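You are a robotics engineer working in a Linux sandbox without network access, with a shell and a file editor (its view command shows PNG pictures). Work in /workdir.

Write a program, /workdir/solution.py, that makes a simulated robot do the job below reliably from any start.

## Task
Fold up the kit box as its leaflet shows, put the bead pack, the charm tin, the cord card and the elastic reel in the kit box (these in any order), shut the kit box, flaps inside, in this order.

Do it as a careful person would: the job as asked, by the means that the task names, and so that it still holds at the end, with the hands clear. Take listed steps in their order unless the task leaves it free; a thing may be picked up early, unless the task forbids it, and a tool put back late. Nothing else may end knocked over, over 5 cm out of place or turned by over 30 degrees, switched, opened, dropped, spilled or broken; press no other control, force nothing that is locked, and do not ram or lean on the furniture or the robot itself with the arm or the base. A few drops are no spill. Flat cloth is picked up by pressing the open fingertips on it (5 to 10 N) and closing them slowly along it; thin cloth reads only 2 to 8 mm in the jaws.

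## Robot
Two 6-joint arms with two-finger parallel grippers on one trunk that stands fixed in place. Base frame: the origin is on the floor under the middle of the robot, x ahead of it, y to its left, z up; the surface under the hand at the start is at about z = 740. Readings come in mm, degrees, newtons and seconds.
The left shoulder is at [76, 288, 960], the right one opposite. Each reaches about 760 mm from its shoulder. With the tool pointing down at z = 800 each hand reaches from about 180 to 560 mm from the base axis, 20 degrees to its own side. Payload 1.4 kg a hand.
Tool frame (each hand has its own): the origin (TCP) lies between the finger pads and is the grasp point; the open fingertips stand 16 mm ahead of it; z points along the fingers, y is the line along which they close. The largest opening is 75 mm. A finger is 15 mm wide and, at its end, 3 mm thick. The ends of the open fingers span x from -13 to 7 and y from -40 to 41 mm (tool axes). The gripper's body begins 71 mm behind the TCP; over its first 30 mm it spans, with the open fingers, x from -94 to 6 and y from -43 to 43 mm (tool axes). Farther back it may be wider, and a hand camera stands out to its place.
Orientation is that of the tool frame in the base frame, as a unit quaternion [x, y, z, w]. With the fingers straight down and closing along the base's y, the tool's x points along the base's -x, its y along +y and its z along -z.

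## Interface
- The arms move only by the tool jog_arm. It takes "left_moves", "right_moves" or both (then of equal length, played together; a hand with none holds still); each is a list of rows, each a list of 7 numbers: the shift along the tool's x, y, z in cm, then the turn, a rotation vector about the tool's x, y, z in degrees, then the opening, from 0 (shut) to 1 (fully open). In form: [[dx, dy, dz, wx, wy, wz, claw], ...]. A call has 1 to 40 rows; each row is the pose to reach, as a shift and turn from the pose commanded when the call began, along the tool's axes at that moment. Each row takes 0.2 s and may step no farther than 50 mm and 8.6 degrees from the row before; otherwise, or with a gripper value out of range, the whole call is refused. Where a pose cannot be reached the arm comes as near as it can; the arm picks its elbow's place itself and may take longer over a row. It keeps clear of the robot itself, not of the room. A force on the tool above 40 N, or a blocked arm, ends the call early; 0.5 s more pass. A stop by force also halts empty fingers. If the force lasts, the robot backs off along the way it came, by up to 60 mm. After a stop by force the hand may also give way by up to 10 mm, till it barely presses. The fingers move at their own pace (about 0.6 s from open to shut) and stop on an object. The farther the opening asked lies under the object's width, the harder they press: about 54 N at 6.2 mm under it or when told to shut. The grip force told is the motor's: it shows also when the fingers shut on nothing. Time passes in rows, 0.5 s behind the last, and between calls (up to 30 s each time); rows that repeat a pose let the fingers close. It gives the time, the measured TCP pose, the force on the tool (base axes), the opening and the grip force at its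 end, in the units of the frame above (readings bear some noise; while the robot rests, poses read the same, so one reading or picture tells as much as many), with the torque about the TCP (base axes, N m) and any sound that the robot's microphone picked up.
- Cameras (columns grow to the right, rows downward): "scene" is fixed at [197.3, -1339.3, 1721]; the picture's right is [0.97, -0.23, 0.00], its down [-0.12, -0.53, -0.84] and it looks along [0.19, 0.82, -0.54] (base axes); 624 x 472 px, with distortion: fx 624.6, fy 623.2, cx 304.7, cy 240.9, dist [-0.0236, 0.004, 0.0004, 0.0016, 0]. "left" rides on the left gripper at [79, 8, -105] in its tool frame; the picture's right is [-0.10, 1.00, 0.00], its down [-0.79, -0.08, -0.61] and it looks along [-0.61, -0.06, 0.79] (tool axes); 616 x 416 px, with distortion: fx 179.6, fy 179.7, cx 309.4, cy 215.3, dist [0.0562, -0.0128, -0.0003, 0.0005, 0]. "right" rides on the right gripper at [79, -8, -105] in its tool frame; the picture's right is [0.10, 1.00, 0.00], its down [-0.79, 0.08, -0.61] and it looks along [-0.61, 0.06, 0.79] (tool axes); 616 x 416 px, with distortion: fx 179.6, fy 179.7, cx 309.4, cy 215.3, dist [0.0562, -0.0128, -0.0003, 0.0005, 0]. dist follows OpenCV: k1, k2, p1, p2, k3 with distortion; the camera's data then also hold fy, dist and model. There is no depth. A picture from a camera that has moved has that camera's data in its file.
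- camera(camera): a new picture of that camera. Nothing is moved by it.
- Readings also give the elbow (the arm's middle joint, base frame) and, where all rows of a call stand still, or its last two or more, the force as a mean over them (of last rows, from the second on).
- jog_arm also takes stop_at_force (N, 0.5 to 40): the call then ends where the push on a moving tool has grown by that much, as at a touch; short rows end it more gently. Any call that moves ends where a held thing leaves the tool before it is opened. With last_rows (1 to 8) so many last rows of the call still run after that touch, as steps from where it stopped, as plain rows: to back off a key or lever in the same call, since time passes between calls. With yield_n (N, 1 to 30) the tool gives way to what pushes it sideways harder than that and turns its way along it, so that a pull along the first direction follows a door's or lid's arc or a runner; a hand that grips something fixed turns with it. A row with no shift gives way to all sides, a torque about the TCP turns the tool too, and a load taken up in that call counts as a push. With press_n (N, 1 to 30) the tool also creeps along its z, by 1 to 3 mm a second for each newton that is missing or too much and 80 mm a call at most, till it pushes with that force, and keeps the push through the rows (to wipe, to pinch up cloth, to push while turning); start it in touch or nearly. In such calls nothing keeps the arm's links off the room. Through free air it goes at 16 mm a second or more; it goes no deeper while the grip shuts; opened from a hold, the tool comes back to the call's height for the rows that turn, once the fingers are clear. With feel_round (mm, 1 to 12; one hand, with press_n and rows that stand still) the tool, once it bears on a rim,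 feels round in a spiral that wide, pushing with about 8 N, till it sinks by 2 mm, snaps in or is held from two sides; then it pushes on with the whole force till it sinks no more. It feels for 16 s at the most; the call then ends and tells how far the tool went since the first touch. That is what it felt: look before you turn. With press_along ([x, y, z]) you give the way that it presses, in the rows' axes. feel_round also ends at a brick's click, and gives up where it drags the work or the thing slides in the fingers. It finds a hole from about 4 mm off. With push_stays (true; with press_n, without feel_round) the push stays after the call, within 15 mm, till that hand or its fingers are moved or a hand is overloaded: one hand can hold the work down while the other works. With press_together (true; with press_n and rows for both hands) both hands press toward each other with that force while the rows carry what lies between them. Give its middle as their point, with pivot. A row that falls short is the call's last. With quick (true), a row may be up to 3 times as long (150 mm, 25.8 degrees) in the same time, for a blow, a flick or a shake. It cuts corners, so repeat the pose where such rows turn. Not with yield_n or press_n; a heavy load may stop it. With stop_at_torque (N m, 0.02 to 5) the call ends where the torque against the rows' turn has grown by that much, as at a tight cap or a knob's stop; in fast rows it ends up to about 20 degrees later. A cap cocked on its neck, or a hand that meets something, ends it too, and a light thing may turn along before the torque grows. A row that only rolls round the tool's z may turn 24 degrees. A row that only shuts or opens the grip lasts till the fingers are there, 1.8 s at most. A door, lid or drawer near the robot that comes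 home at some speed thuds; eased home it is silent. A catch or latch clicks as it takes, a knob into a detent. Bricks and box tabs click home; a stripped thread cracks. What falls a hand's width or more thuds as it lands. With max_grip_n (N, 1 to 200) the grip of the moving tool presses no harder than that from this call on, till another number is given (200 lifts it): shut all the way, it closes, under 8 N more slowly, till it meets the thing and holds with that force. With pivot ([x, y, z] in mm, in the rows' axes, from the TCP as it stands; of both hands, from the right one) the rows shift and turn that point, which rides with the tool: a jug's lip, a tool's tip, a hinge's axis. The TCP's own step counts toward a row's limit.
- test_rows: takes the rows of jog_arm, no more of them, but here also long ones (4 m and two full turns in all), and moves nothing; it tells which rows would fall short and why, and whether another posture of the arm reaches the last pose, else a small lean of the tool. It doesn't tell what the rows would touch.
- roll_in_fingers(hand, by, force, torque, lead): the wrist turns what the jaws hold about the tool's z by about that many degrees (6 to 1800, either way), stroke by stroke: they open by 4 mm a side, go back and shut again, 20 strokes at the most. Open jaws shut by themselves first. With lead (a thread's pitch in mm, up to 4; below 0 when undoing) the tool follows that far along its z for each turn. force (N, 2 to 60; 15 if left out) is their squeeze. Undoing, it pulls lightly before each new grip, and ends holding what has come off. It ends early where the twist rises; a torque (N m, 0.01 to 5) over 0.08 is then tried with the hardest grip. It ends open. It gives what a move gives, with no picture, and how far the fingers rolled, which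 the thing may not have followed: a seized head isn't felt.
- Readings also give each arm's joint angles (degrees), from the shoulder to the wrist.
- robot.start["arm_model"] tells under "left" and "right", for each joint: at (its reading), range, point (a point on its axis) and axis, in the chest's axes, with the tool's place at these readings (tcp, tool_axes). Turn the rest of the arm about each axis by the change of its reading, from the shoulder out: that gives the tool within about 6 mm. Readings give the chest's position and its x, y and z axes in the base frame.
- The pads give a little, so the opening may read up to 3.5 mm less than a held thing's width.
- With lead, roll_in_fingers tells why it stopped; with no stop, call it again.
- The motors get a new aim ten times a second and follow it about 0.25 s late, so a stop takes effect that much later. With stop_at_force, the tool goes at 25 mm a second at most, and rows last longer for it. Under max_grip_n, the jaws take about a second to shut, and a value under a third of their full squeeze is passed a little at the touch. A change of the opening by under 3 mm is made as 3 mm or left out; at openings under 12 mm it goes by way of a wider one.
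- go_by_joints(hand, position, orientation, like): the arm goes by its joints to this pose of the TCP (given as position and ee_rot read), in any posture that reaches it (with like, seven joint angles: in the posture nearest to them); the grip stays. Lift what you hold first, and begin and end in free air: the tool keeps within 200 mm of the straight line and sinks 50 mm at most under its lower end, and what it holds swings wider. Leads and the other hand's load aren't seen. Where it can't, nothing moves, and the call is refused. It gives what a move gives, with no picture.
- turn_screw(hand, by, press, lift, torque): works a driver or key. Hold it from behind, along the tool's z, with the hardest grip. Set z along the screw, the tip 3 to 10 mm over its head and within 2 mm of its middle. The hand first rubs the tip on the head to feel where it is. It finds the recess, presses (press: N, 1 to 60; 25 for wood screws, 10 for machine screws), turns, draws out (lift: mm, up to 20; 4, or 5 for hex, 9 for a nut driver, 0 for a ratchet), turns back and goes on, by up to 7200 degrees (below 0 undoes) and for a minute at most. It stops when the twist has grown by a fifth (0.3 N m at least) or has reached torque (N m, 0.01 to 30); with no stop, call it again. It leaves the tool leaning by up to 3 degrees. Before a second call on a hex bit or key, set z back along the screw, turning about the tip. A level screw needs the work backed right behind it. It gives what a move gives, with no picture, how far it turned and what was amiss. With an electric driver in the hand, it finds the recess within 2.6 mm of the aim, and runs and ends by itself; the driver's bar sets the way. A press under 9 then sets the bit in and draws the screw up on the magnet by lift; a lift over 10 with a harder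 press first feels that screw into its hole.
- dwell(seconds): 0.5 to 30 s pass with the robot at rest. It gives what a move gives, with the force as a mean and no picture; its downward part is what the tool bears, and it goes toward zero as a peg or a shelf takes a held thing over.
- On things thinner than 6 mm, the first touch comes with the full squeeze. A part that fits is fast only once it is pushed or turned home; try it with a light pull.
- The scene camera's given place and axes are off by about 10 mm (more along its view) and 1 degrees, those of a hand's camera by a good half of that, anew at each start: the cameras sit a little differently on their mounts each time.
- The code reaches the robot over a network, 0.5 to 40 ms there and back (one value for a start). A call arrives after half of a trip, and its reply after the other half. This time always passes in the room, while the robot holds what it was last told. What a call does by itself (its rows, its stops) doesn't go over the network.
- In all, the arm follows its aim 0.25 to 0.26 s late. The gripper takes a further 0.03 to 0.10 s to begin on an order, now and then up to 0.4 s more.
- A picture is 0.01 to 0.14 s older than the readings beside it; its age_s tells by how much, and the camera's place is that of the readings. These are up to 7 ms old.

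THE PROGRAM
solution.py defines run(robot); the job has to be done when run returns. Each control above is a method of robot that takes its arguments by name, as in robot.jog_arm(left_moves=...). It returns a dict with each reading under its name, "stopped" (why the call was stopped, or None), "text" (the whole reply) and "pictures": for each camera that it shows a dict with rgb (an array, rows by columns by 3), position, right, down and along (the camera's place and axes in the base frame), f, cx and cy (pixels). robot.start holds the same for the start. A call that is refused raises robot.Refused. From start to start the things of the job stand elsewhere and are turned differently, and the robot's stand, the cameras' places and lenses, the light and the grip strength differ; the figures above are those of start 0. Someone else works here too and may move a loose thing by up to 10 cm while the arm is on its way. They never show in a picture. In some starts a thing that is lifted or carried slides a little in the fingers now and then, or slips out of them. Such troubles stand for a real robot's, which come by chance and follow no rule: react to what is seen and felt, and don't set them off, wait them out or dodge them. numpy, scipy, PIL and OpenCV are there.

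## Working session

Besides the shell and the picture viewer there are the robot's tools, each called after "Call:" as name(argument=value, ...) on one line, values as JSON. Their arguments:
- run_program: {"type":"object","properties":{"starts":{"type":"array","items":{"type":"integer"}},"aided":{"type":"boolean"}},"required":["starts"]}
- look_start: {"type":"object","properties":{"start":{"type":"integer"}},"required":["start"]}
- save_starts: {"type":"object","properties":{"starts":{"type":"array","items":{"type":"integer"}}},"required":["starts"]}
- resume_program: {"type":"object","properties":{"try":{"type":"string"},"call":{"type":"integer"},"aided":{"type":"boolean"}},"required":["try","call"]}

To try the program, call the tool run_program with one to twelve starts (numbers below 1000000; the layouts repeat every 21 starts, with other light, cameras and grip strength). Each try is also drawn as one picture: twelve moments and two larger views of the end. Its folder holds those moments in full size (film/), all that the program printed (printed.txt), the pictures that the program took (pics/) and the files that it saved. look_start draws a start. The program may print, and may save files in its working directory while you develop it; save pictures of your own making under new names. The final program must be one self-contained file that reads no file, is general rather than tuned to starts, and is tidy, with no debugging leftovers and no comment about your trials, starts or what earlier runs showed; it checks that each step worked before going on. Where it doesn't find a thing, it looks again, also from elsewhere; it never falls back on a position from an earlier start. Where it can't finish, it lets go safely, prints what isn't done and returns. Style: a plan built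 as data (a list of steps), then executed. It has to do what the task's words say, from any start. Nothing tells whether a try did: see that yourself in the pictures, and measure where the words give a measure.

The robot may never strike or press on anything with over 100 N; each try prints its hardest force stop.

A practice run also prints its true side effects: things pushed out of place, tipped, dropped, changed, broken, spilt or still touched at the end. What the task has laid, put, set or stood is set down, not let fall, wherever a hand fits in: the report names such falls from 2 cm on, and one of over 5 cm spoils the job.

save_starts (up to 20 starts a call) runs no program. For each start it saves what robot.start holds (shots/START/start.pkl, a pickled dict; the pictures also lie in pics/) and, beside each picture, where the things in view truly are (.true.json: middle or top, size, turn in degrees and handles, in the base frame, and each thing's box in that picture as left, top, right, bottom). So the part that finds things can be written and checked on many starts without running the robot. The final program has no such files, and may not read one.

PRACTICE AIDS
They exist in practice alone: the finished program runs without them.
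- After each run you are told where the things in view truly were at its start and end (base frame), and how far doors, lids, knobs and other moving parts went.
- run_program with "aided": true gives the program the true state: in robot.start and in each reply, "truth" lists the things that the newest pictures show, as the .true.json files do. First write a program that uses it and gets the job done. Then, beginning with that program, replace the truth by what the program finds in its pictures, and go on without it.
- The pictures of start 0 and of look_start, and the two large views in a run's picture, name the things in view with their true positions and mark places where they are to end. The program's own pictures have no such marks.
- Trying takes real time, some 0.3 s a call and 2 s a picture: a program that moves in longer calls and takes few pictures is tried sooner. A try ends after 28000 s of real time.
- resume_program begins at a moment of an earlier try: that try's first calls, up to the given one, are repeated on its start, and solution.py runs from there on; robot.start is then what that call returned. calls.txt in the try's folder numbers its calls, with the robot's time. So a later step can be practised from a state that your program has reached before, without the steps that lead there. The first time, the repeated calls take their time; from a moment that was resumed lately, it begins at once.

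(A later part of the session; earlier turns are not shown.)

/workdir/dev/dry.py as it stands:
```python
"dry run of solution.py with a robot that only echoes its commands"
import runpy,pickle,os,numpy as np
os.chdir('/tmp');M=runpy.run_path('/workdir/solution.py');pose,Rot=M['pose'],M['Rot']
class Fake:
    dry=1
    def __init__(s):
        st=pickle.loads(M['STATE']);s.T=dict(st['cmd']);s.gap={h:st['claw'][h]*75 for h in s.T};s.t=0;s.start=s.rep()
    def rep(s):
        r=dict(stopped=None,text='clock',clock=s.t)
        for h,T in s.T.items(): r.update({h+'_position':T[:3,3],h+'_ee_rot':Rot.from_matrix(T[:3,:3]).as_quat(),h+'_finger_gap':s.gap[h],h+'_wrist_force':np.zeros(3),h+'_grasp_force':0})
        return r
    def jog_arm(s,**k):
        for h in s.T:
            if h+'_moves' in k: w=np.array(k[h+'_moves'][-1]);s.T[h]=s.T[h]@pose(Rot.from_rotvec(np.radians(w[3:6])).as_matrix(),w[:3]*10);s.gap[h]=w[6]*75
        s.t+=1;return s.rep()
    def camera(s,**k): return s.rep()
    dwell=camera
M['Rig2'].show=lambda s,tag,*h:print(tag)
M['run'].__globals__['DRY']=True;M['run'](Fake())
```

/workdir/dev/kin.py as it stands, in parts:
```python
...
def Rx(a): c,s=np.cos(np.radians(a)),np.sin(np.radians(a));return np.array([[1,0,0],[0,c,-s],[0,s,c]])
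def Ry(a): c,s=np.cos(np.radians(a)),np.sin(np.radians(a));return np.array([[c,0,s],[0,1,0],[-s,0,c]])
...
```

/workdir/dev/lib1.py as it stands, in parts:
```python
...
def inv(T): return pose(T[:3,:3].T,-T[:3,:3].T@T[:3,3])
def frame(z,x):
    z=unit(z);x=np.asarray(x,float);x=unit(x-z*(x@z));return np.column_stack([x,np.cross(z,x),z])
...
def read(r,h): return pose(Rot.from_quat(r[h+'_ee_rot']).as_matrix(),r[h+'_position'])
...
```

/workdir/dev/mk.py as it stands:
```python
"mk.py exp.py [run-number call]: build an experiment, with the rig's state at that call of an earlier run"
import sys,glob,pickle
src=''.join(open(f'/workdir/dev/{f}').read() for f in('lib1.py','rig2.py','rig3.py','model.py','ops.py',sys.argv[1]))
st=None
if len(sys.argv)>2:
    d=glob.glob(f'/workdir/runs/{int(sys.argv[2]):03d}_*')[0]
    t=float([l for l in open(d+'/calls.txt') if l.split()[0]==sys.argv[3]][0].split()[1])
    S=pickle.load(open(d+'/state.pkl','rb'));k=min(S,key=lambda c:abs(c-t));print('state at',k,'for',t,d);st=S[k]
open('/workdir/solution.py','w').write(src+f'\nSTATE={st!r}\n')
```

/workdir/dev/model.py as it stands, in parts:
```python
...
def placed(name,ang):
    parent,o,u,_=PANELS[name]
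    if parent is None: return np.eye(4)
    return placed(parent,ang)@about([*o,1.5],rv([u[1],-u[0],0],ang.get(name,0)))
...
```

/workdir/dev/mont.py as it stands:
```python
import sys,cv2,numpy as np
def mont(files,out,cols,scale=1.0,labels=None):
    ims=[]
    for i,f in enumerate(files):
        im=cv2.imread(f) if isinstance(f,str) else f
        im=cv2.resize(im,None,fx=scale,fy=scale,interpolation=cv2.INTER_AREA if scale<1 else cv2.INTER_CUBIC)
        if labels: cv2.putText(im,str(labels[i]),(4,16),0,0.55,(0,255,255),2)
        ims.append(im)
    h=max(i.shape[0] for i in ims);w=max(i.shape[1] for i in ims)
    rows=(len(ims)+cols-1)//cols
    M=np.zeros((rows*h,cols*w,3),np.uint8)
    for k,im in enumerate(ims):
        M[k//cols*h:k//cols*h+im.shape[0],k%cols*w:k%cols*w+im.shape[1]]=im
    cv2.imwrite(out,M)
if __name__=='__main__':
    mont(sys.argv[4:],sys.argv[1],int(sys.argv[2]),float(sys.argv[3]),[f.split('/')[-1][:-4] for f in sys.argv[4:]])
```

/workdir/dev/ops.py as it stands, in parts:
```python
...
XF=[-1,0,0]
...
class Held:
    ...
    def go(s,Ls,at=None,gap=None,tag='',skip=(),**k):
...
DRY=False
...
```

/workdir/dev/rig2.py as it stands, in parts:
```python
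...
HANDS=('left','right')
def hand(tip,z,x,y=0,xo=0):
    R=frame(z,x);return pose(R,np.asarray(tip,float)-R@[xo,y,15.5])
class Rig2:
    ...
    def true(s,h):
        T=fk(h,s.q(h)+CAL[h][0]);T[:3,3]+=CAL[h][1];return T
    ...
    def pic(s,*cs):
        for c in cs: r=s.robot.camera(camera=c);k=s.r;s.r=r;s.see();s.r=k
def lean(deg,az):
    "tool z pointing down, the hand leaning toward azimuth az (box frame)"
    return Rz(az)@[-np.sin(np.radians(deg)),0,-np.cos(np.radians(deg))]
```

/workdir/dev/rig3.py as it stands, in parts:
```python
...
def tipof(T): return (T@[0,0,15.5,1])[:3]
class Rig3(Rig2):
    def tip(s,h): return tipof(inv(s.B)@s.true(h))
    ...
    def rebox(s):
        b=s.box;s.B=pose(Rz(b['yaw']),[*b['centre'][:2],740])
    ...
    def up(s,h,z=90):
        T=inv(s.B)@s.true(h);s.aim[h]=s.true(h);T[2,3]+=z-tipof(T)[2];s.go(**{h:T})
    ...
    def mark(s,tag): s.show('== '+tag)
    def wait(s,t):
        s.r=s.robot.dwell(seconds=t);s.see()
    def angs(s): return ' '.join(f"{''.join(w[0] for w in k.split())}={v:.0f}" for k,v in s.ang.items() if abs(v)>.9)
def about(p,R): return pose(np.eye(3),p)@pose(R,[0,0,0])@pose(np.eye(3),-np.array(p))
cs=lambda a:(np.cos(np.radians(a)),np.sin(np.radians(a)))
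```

Call:
resume_program(try="037_start19", call=311, aided=true)

```text
start 19: the program ran to its end; ended at 524 s after 57 calls; force stops 0; side effects: none; picture: runs/038_start19/film.png
truly, at the start (base frame, mm): kit box middle [462.0, 67.0, 741.0], turned -93.0 degrees; bead pack middle [333.0, -183.0, 754.0], turned -81.0 degrees; kit box inside top [464.0, 67.0, 743.0], turned -93.0 degrees; charm tin middle [402.0, -173.0, 754.0], turned -81.0 degrees; cord card middle [476.0, -162.0, 754.0], turned -81.0 degrees; elastic reel middle [550.0, -151.0, 754.0], turned -81.0 degrees; beige goods board middle [442.0, -167.0, 743.0], turned -81.0 degrees; kit box inner wall middle [327.0, 74.0, 741.0], turned to 0.0 degrees (shut 90.0, open 0.0); kit box wall top middle [351.0, 73.0, 741.0], turned to -0.0 degrees (shut 90.0, open 0.0); kit box front wall middle [376.0, 72.0, 741.0], turned to -0.0 degrees (shut 90.0, open 0.0); kit box right front ear middle [367.0, -46.0, 741.0], turned to -0.0 degrees (shut 90.0, open 0.0); kit box left front ear middle [381.0, 190.0, 741.0], turned to -0.0 degrees (shut 90.0, open 0.0); kit box right side middle [455.0, -51.0, 741.0], turned to 0.0 degrees (shut 90.0, open 0.0); kit box left side middle [469.0, 185.0, 741.0], turned to 0.0 degrees (shut 90.0, open 0.0); kit box right back ear middle [540.0, -56.0, 741.0], turned to 0.0 degrees (shut 90.0, open 0.0); kit box back wall middle [548.0, 62.0, 741.0], turned to -0.0 degrees (shut 90.0, open 0.0)
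truly, at the end (base frame, mm): kit box middle [463.0, -18.0, 741.0], turned 28.0 degrees; bead pack middle [333.0, -183.0, 754.0], turned -81.0 degrees; kit box inside top [462.0, -17.0, 743.0], turned 28.0 degrees; charm tin middle [402.0, -173.0, 754.0], turned -81.0 degrees; cord card middle [476.0, -162.0, 754.0], turned -81.0 degrees; elastic reel middle [550.0, -151.0, 754.0], turned -81.0 degrees; kit box left lid wing middle [339.0, 23.0, 834.0], turned to 92.5 degrees (shut 90.0, open 0.0); kit box left back ear middle [371.0, 3.0, 763.0], turned to 87.4 degrees (shut 90.0, open 0.0); kit box lid middle [413.0, 79.0, 828.0], turned to 34.1 degrees (shut 90.0, open 0.0); kit box left side middle [378.0, -63.0, 763.0], turned to 90.2 degrees (shut 90.0, open 0.0); kit box lid flap middle [411.0, 82.0, 899.0], turned to 49.3 degrees (shut 90.0, open 0.0); kit box back wall middle [426.0, 53.0, 756.0], turned to 42.5 degrees (shut 90.0, open 0.0); kit box right lid wing middle [501.0, 108.0, 834.0], turned to 89.8 degrees (shut 90.0, open 0.0); kit box wall top middle [491.0, -73.0, 785.0], turned to 79.8 degrees (shut 90.0, open 0.0); kit box inner wall middle [490.0, -69.0, 765.0], turned to 99.1 degrees (shut 90.0, open 0.0); kit box front wall middle [493.0, -76.0, 763.0], turned to 89.4 degrees (shut 90.0, open 0.0)
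truly, parts that move: kit box inner wall turns from 90 (shut) to 0 (open) degrees: 0 at the start, 0 to 100.1 on the way, 99.1 at the end; kit box wall top turns from 90 (shut) to 0 (open) degrees: -0 at the start, -0 to 80 on the way, 79.8 at the end; kit box front wall turns from 90 (shut) to 0 (open) degrees: -0 at the start, -0 to 90.6 on the way, 89.4 at the end; kit box right front ear turns from 90 (shut) to 0 (open) degrees: -0 at the start, -0 to -0 on the way, -0 at the end; kit box left front ear turns from 90 (shut) to 0 (open) degrees: -0 at the start, -0 to 90.1 on the way, 89.6 at the end; kit box right side turns from 90 (shut) to 0 (open) degrees: 0 at the start, 0 to 88.7 on the way, 88.7 at the end; kit box left side turns from 90 (shut) to 0 (open) degrees: 0 at the start, 0 to 90.2 on the way, 90.2 at the end; kit box right back ear turns from 90 (shut) to 0 (open) degrees: 0 at the start, 0 to 90.1 on the way, 88.6 at the end
  0.8] [-0.7  2.6  1.5] iw=99 bw=50 llw=92 l=40 lf=51 [ -1. -47.   5.] 0.0 3
  BODY right x 280 z 24
  BODY right x 280 z 19
tuck 14 100 L [-6.8 46.4 42.7] R [ -1.3 -77.1  39.2] [ 1.  -8.2  0.8] [-0.7  2.6  1.5] iw=99 bw=50 llw=92 l=40 lf=51 [ -1. -48.  13.] 0.0 11
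  BODY right x 280 z 14
  BODY right x 280 z 9
tuck 12 98 L [-7.9 43.  44.5] R [ -1.8 -87.7  37. ] [ 1.  -9.4  0.8] [-0.7  2.6  1.5] iw=99 bw=50 llw=92 l=40 lf=51 [  0. -53.  28.] 0.0 25
  BODY right x 280 z 4
  BODY right x 280 z -1
tuck 10 97 L [-8.9 40.3 46.4] R [  -1.4 -102.7    8.2] [  1.  -10.6   0.8] [-0.7  2.6  1.5] iw=100 bw=44 llw=92 l=38 lf=51 [  2. -85.  64.] -2.0 80
== in t456 | iw=100 wt=80 fw=90 rfe=90 lfe=90 rs=89 ls=90 rbe=89 bw=44 lbe=88 llw=92 rlw=90 l=38 lf=51 | [  2. -85.  64.] -2.0 80
  BODY right x 280 z 18
ease L [-5.1 60.4 30.7] R [   2.3 -113.2   10.6] [  1.  -10.6   0.8] [-0.7  2.6  1.5] iw=99 bw=44 llw=92 l=38 lf=51 [  5. -93.  64.] -3.0 77
  BODY right x 280 z 24
out L [-5.2 61.8 30.7] R [  7.6 -79.1  85.6] [  1.  -10.6   0.8] [-0.7  2.6  1.5] iw=99 bw=42 llw=92 l=34 lf=49 [ 43. -81.   1.] 27.0 0
press 3 L [-5.6 60.1 31.3] R [ -0.2 -51.7  36.7] [  1.  -10.6   0.8] [-0.7  2.6  1.5] iw=99 bw=42 llw=92 l=34 lf=49 [ 43. -81.   1.] 27.0 0
press 5 L [-5.6 60.1 31.3] R [ -4.8 -57.2  20.8] [  1.  -10.6   0.8] [-0.7  2.6  1.5] iw=99 bw=42 llw=92 l=34 lf=49 [ 43. -81.   1.] 27.0 0
press 8 L [-5.7 60.  31.3] R [-10.8 -65.5   3.3] [  1.  -10.6   0.8] [-0.7  2.6  1.5] iw=99 bw=42 llw=92 l=34 lf=49 [ 43. -81.   1.] 27.0 0
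press 14 L [-5.7 60.  31.3] R [-11.4 -65.9   1.1] [  1.  -10.6   0.8] [-0.7  2.6  1.5] iw=99 bw=42 llw=92 l=34 lf=49 [ 43. -81.   1.] 27.0 0
press 20 L [-5.7 60.  31.3] R [-12.2 -66.4  -0.5] [  1.  -10.6   0.8] [-0.7  2.6  1.5] iw=99 bw=42 llw=92 l=34 lf=49 [ 43. -81.   1.] 27.0 0
== pressed t470 | iw=99 wt=80 fw=89 rfe=90 lfe=90 rs=89 ls=90 rbe=89 bw=42 lbe=87 llw=92 rlw=90 l=34 lf=49 | [ 43. -81.   1.] 27.0 
right off L [-5.7 60.  31.3] R [-13.3 -70.8  80.1] [  1.  -10.6   0.8] [-0.7  2.6  1.5] iw=99 bw=42 llw=92 l=34 lf=49 [ 42. -82.   1.] 28.0 0
off L [ -1.9 103.1 128.1] R [-13.1 -70.7  80.2] [  1.  -10.6   0.8] [-0.7  2.6  1.5] iw=99 bw=42 llw=92 l=34 lf=49 [ 42. -82.   1.] 28.0 0
later L [ -0.1 103.7 129.4] R [-12.3 -69.9  82.2] [  1.  -10.6   0.8] [-0.7  2.6  1.5] iw=99 bw=42 llw=92 l=34 lf=49 [ 42. -82.   1.] 28.0 0
later L [  1.1 104.3 130.9] R [-10.9 -68.8  84.1] [  1.  -10.6   0.8] [-0.7  2.6  1.5] iw=99 bw=42 llw=92 l=34 lf=49 [ 42. -82.   1.] 28.0 0
```

```bash
cd /workdir; cat runs/038*/printed.txt | cut -c1-170 | head -7; python3 dev/mont.py v/a.png 3 0.9 $(ls runs/038*/pics/*right.png | head -6)
```

```text
tuck 21 90 L [-0.2 73.4 25.3] R [  7.6 -51.2  64.7] [ 1.  -2.2  0.8] [-0.7  2.6  1.5] iw=99 bw=84 llw=92 l=73 lf=89 [0. 1. 1.] 1.0 0
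tuck 21 96 L [-3.5 61.7 31.7] R [ -2.2 -47.6  53.1] [ 1.  -3.4  0.8] [-0.7  2.6  1.5] iw=99 bw=53 llw=92 l=40 lf=51 [ -1. -32.   3.] 0.0 1
tuck 20 100 L [-4.3 57.5 34.3] R [ -3.  -59.   40.8] [ 1.  -4.6  0.8] [-0.7  2.6  1.5] iw=99 bw=51 llw=92 l=40 lf=51 [ -2. -39.   1.] -1.0 0
tuck 20 101 L [-4.2 54.1 37.1] R [ -1.6 -64.9  37.8] [ 1.  -5.8  0.8] [-0.7  2.6  1.5] iw=99 bw=51 llw=92 l=40 lf=51 [ -1. -43.   1.] -1.0 0
tuck 17 101 L [-5.7 49.8 40.9] R [ -1.1 -71.   38.8] [ 1.  -7.   0.8] [-0.7  2.6  1.5] iw=99 bw=50 llw=92 l=40 lf=51 [ -1. -47.   5.] 0.0 3
  BODY right x 280 z 24
  BODY right x 280 z 19
```

View /workdir/v/a.png

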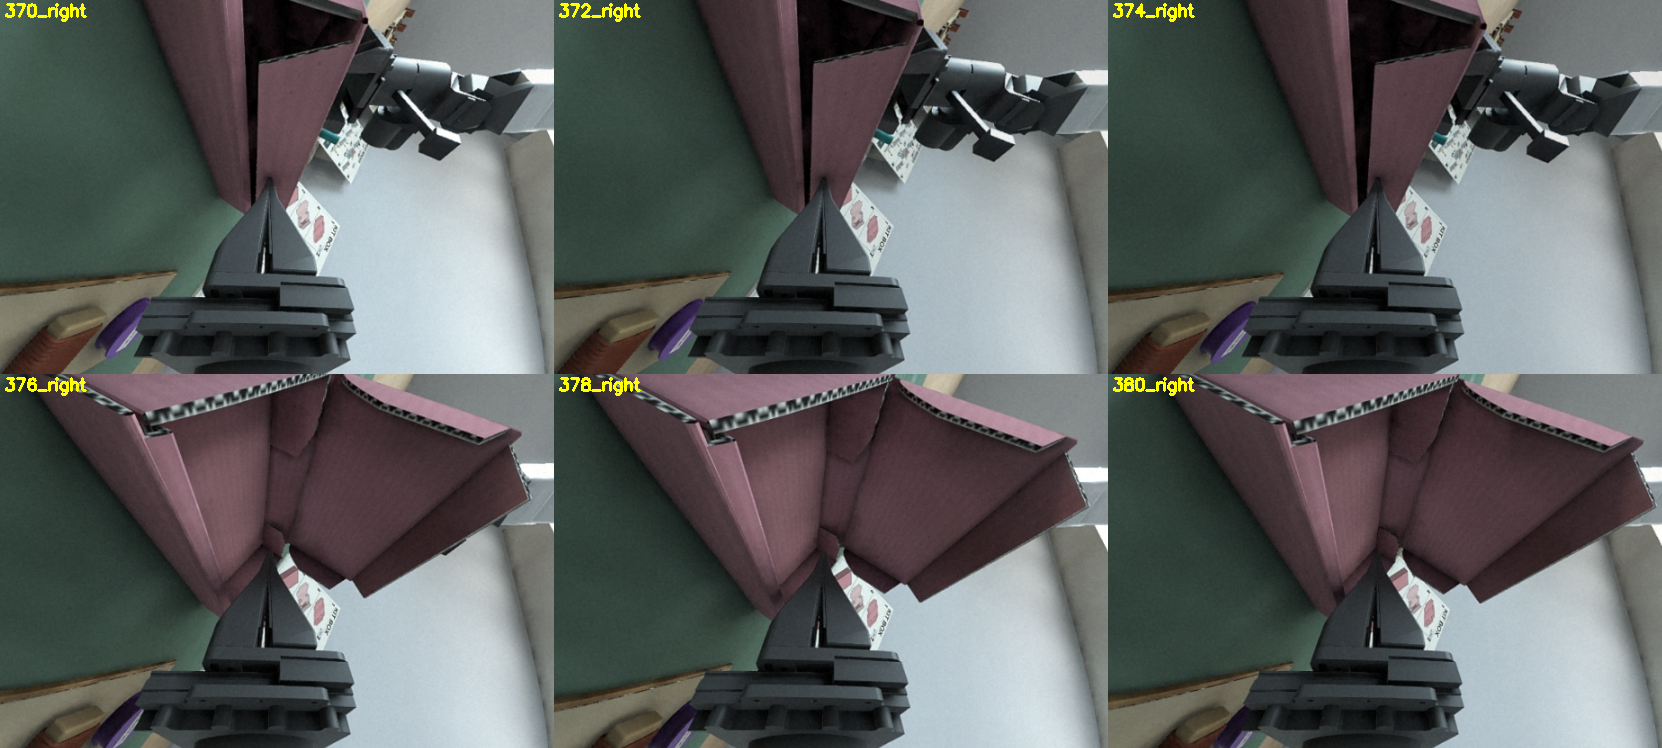

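```bash
cd /workdir
cat > dev/e35.py <<'E'
def run(robot):
    g=Rig3(robot);g.pic('left');g.rebox()
    def P(b,l,ln,r,off=0):
        p=(placed('lid',{'back wall':b,'lid':l})@[0,107+r,-off,1])[:3];return hand(p,lean(ln,90),X,xo=7)
    def rep(t):
        g.pic('right') if not DRY else 0;print(t,'L',g.tip('left'),'R',g.tip('right'),F['left'],F['right'],' '.join(a for a in g.angs().split() if a.split('=')[0] in('bw','l','lf','llw')),(inv(g.B)@[*g.box['centre'],1])[:3],g.box['yaw'],g.box['tilt'])
    F={h:np.zeros(3) for h in HANDS}
    def servo(n=1,k=.15,**G):
        for i in range(n):
            g.go(**G,F=F,mm=5)
            for h in G: F[h]=np.clip(F[h]+k*(tipof(G[h])-g.tip(h))*[.3,1,1],-12,12)
    RR=frame(lean(60,270),XF)@Ry(-22);Q=lambda z,y=-45:hand([0,y,z],RR[:,2],RR[:,0],xo=7)
    g.go(left=[P(40,0,50,190,30)],claw=dict(left=.7))
    g.go(right=Q(70),claw=dict(right=0),hold=2);g.go(right=Q(50),mm=6);g.go(right=Q(43),F=dict(right=[0,1,-12]),hold=2)
    g.go(left=P(42,0,56,40,12),mm=12)
    for b,l,ln,r in((55,5,50,40),(72,10,45,40),(88,20,38,40),(91,40,35,40),(91,50,35,42),(91,58,35,44)):
        a=b+l-90;F['left']=np.array([0,-2.5*cs(a)[0],-3*cs(a)[1]]);g.go(left=P(b,l,ln,r),right=Q(43),mm=8,F=dict(left=F['left'],right=[0,2.5,-12]))
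    rep('pushed');F['left']=np.array([0,-.5,-3.5]);servo(2,left=P(90,58,35,44));rep('eased');g.mark('entering')
    def Fp(sg,f,r,off=0,b=90):
        M=placed('flap',{'back wall':b,'lid':180-b-sg,'flap':f});return hand((M@[0,225+r,-off,1])[:3],RR[:,2],RR[:,0],xo=7)
    g.go(right=Q(48),hold=1);g.go(right=[Q(58,-95),Q(125,-105)],mm=12);g.pic('right');g.rebox();sg=180-g.ang['lid']-g.ang['back wall'];f0=g.ang['lid flap']
    if DRY: sg=30
    L=inv(g.B)@g.true('left');r=np.hypot(*(tipof(L)[1:]-[64,44.5]));print('r',r)
    servo(2,right=Fp(sg,f0,20,14),left=L);rep('at flap');g.mark('at flap')
    ds=df=0
    for s,f in((sg,f0+4),(28,62),(26,74),(24,85),(22,94),(21,100),(20,101),(17,101),(14,100),(11,98)):
        for i in range(2):
            servo(1,left=about([0,64,44.5],Rx(sg-s-ds))@L,right=Fp(s+ds,f+df,20));g.pic('right')
            a=g.ang;s1=180-a['lid']-a['back wall']
            if s1>50 and not DRY: print('sprang open');return
            if i and not DRY: df+=np.clip(.6*(f-a['lid flap']),-5,5);ds+=np.clip(.5*(s-s1),-2,2)
        rep(f'tuck {s:.0f} {f:.0f} ({ds:.0f} {df:.0f})')
        if s==21: g.mark('tucking')
    g.mark('in')
    p=g.tip('right');g.go(right=Q(p[2]+3,p[1]-8),hold=1);rep('ease');g.go(right=[Q(60,-75),Q(90,-75)],mm=8);rep('out')
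    RR=frame(lean(35,270),XF)@Ry(-15)
    g.go(right=Q(90,-35))
    for z,f in((60,3),(52,5),(45,8),(45,14)):
        g.go(right=Q(z,-38),F=dict(right=[0,-1,-f]),hold=3,mm=5);rep(f'press {f}')
    g.mark('pressed')
    g.up('left',110);rep('left off');g.up('right',100);rep('right off');g.wait(20);rep('later');g.wait(30);rep('later');g.pic('left')
E
python3 dev/mk.py e35.py 36 248 && python3 dev/dry.py | cut -c1-150 | grep -v " L \[" | head -10
```

```text
state at 394.3 for 394.3 /workdir/runs/036_start19
  BODY left x 373 z 13
  BODY left x 373 z 20
== entering
r 28.373935407300596
== at flap
== tucking
== in
== pressed
```

Call:
resume_program(try="036_start19", call=248, aided=true)

```text
start 19: the program ran to its end; ended at 427 s after 24 calls; force stops 0; side effects: none; picture: runs/039_start19/film.png
truly, at the start (base frame, mm): kit box middle [462.0, 67.0, 741.0], turned -93.0 degrees; bead pack middle [333.0, -183.0, 754.0], turned -81.0 degrees; kit box inside top [464.0, 67.0, 743.0], turned -93.0 degrees; charm tin middle [402.0, -173.0, 754.0], turned -81.0 degrees; cord card middle [476.0, -162.0, 754.0], turned -81.0 degrees; elastic reel middle [550.0, -151.0, 754.0], turned -81.0 degrees; beige goods board middle [442.0, -167.0, 743.0], turned -81.0 degrees; kit box inner wall middle [327.0, 74.0, 741.0], turned to 0.0 degrees (shut 90.0, open 0.0); kit box wall top middle [351.0, 73.0, 741.0], turned to -0.0 degrees (shut 90.0, open 0.0); kit box front wall middle [376.0, 72.0, 741.0], turned to -0.0 degrees (shut 90.0, open 0.0); kit box right front ear middle [367.0, -46.0, 741.0], turned to -0.0 degrees (shut 90.0, open 0.0); kit box left front ear middle [381.0, 190.0, 741.0], turned to -0.0 degrees (shut 90.0, open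 0.0); kit box right side middle [455.0, -51.0, 741.0], turned to 0.0 degrees (shut 90.0, open 0.0); kit box left side middle [469.0, 185.0, 741.0], turned to 0.0 degrees (shut 90.0, open 0.0); kit box right back ear middle [540.0, -56.0, 741.0], turned to 0.0 degrees (shut 90.0, open 0.0); kit box back wall middle [548.0, 62.0, 741.0], turned to -0.0 degrees (shut 90.0, open 0.0)
truly, at the end (base frame, mm): kit box middle [420.0, 2.0, 741.0], turned -1.0 degrees; bead pack middle [333.0, -183.0, 754.0], turned -81.0 degrees; kit box inside top [420.0, 3.0, 743.0], turned -1.0 degrees; charm tin middle [402.0, -173.0, 754.0], turned -81.0 degrees; cord card middle [476.0, -162.0, 754.0], turned -81.0 degrees; elastic reel middle [550.0, -151.0, 754.0], turned -81.0 degrees; kit box lid middle [421.0, 107.0, 832.0], turned to 27.5 degrees (shut 90.0, open 0.0); kit box lid flap middle [421.0, 111.0, 903.0], turned to 47.6 degrees (shut 90.0, open 0.0); kit box back wall middle [421.0, 80.0, 758.0], turned to 49.4 degrees (shut 90.0, open 0.0); kit box left lid wing middle [330.0, 94.0, 838.0], turned to 92.5 degrees (shut 90.0, open 0.0); kit box left back ear middle [349.0, 64.0, 763.0], turned to 88.0 degrees (shut 90.0, open 0.0); kit box right back ear middle [493.0, 61.0, 763.0], turned to 90.1 degrees (shut 90.0, open 0.0); kit box right lid wing middle [513.0, 91.0, 838.0], turned to 89.8 degrees (shut 90.0, open 0.0); kit box left side middle [323.0, 3.0, 763.0], turned to 90.2 degrees (shut 90.0, open 0.0); kit box right side middle [517.0, 0.0, 763.0], turned to 88.7 degrees (shut 90.0, open 0.0); kit box inner wall middle [419.0, -56.0, 765.0], turned to 99.1 degrees (shut 90.0, open 0.0)
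truly, parts that move: kit box inner wall turns from 90 (shut) to 0 (open) degrees: 0 at the start, 0 to 99.3 on the way, 99.1 at the end; kit box wall top turns from 90 (shut) to 0 (open) degrees: -0 at the start, -0 to 79.8 on the way, 79.8 at the end; kit box front wall turns from 90 (shut) to 0 (open) degrees: -0 at the start, -0 to 90.6 on the way, 89.4 at the end; kit box right front ear turns from 90 (shut) to 0 (open) degrees: -0 at the start, -0 to -0 on the way, -0 at the end; kit box left front ear turns from 90 (shut) to 0 (open) degrees: -0 at the start, -0 to 90.1 on the way, 90.1 at the end; kit box right side turns from 90 (shut) to 0 (open) degrees: 0 at the start, 0 to 88.7 on the way, 88.7 at the end; kit box left side turns from 90 (shut) to 0 (open) degrees: 0 at the start, 0 to 90.2 on the way, 90.2 at the end; kit box right back ear turns from 90 (shut) to 0 (open) degrees: 0 at the start, 0 to 102.5 on the way, 90.1 at the end
  BODY left x 373 z 13
  BODY left x 373 z 20
pushed L [-2.4 45.6 55.5] R [  4.5 -47.1  40.7] [ 0.  -1.3 -2.6] [0. 0. 0.] bw=91 llw=92 l=56 lf=48 [2. 1. 1.] 0.0 0
eased L [-2.3 45.7 55.6] R [  4.5 -47.1  40.7] [ 0.2 -4.3 -0.6] [0. 0. 0.] bw=91 llw=92 l=56 lf=48 [2. 1. 1.] 0.0 0
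== entering t415 | iw=99 wt=80 fw=91 rfe=90 lfe=90 rs=89 ls=90 rbe=102 bw=91 lbe=102 llw=92 rlw=90 l=56 lf=48 | [2. 1. 1.] 0.0 
r 37.37892545704783
at flap L [-14.3  89.8  59.5] R [  1.2  73.1 176.8] [ 1.  -1.2 -1.2] [0.5 0.6 3.8] bw=52 llw=92 l=28 lf=48 [  0. -14.   1.] -1.0 0
== at flap t425 | iw=99 wt=80 fw=89 rfe=90 lfe=90 rs=89 ls=90 rbe=90 bw=52 lbe=88 llw=92 rlw=90 l=28 lf=48 | [  0. -14.   1.] -1.0 
sprang open
```

```bash
cd /workdir; grep -n " 41[345]\.[0-9] s" runs/037*/calls.txt; python3 - <<'E'
s=open('dev/e35.py').read()
a=s.index("    g.go(left=[P(40,0,50,190,30)]");b=s.index("    def Fp(")
s=s[:a]+"""    F['left']=np.array([0,-1.2,-2.]);servo(3,left=P(90,63,35,62));rep('eased');g.mark('entering')
"""+s[b:]
s=s.replace("g=Rig3(robot);g.pic('left');g.rebox()","g=Rig3(robot)").replace("((sg,f0+4),(28,62),(26,74),(24,85)","((sg,f0+4),(sg,62),(25,74),(24,85)")
s=s.replace("g.go(right=Q(48),hold=1);g.go(right=[Q(58,-95),Q(125,-105)],mm=12)","g.go(right=Q(47),hold=1);g.go(right=[Q(55,-100),Q(120,-110)],mm=12)")
open('dev/e36.py','w').write(s)
E
```

```text
265:265 413.7 s jog_arm
266:266 413.7 s camera
267:267 414.6 s jog_arm
268:268 414.6 s camera
269:269 415.4 s jog_arm
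270:270 415.4 s camera
271:271 415.4 s camera
```

```bash
cd /workdir; ls dev; ls runs | tail -5
```

```text
ba.py
body.py
body2.py
cal19.pkl
cal19b.pkl
dry.py
e1.py
e10.py
e11.py
e12.py
e13.py
e14.py
e15.py
e16.py
e17.py
e18.py
e19.py
e2.py
e20.py
e21.py
e22.py
e23.py
e24.py
e25.py
e26.py
e27.py
e28.py
e29.py
e3.py
e30.py
e31.py
e32.py
e33.py
e34.py
e35.py
e36.py
e4.py
e5.py
e6.py
e7.py
e8.py
e9.py
flat.py
kin.py
last.sh
lay.py
lib0.py
lib1.py
mk.py
model.py
mont.py
ops.py
rect.py
rig2.py
rig3.py
t.py
template.png
top.py
035_start19
036_start19
037_start19
038_start19
039_start19
```

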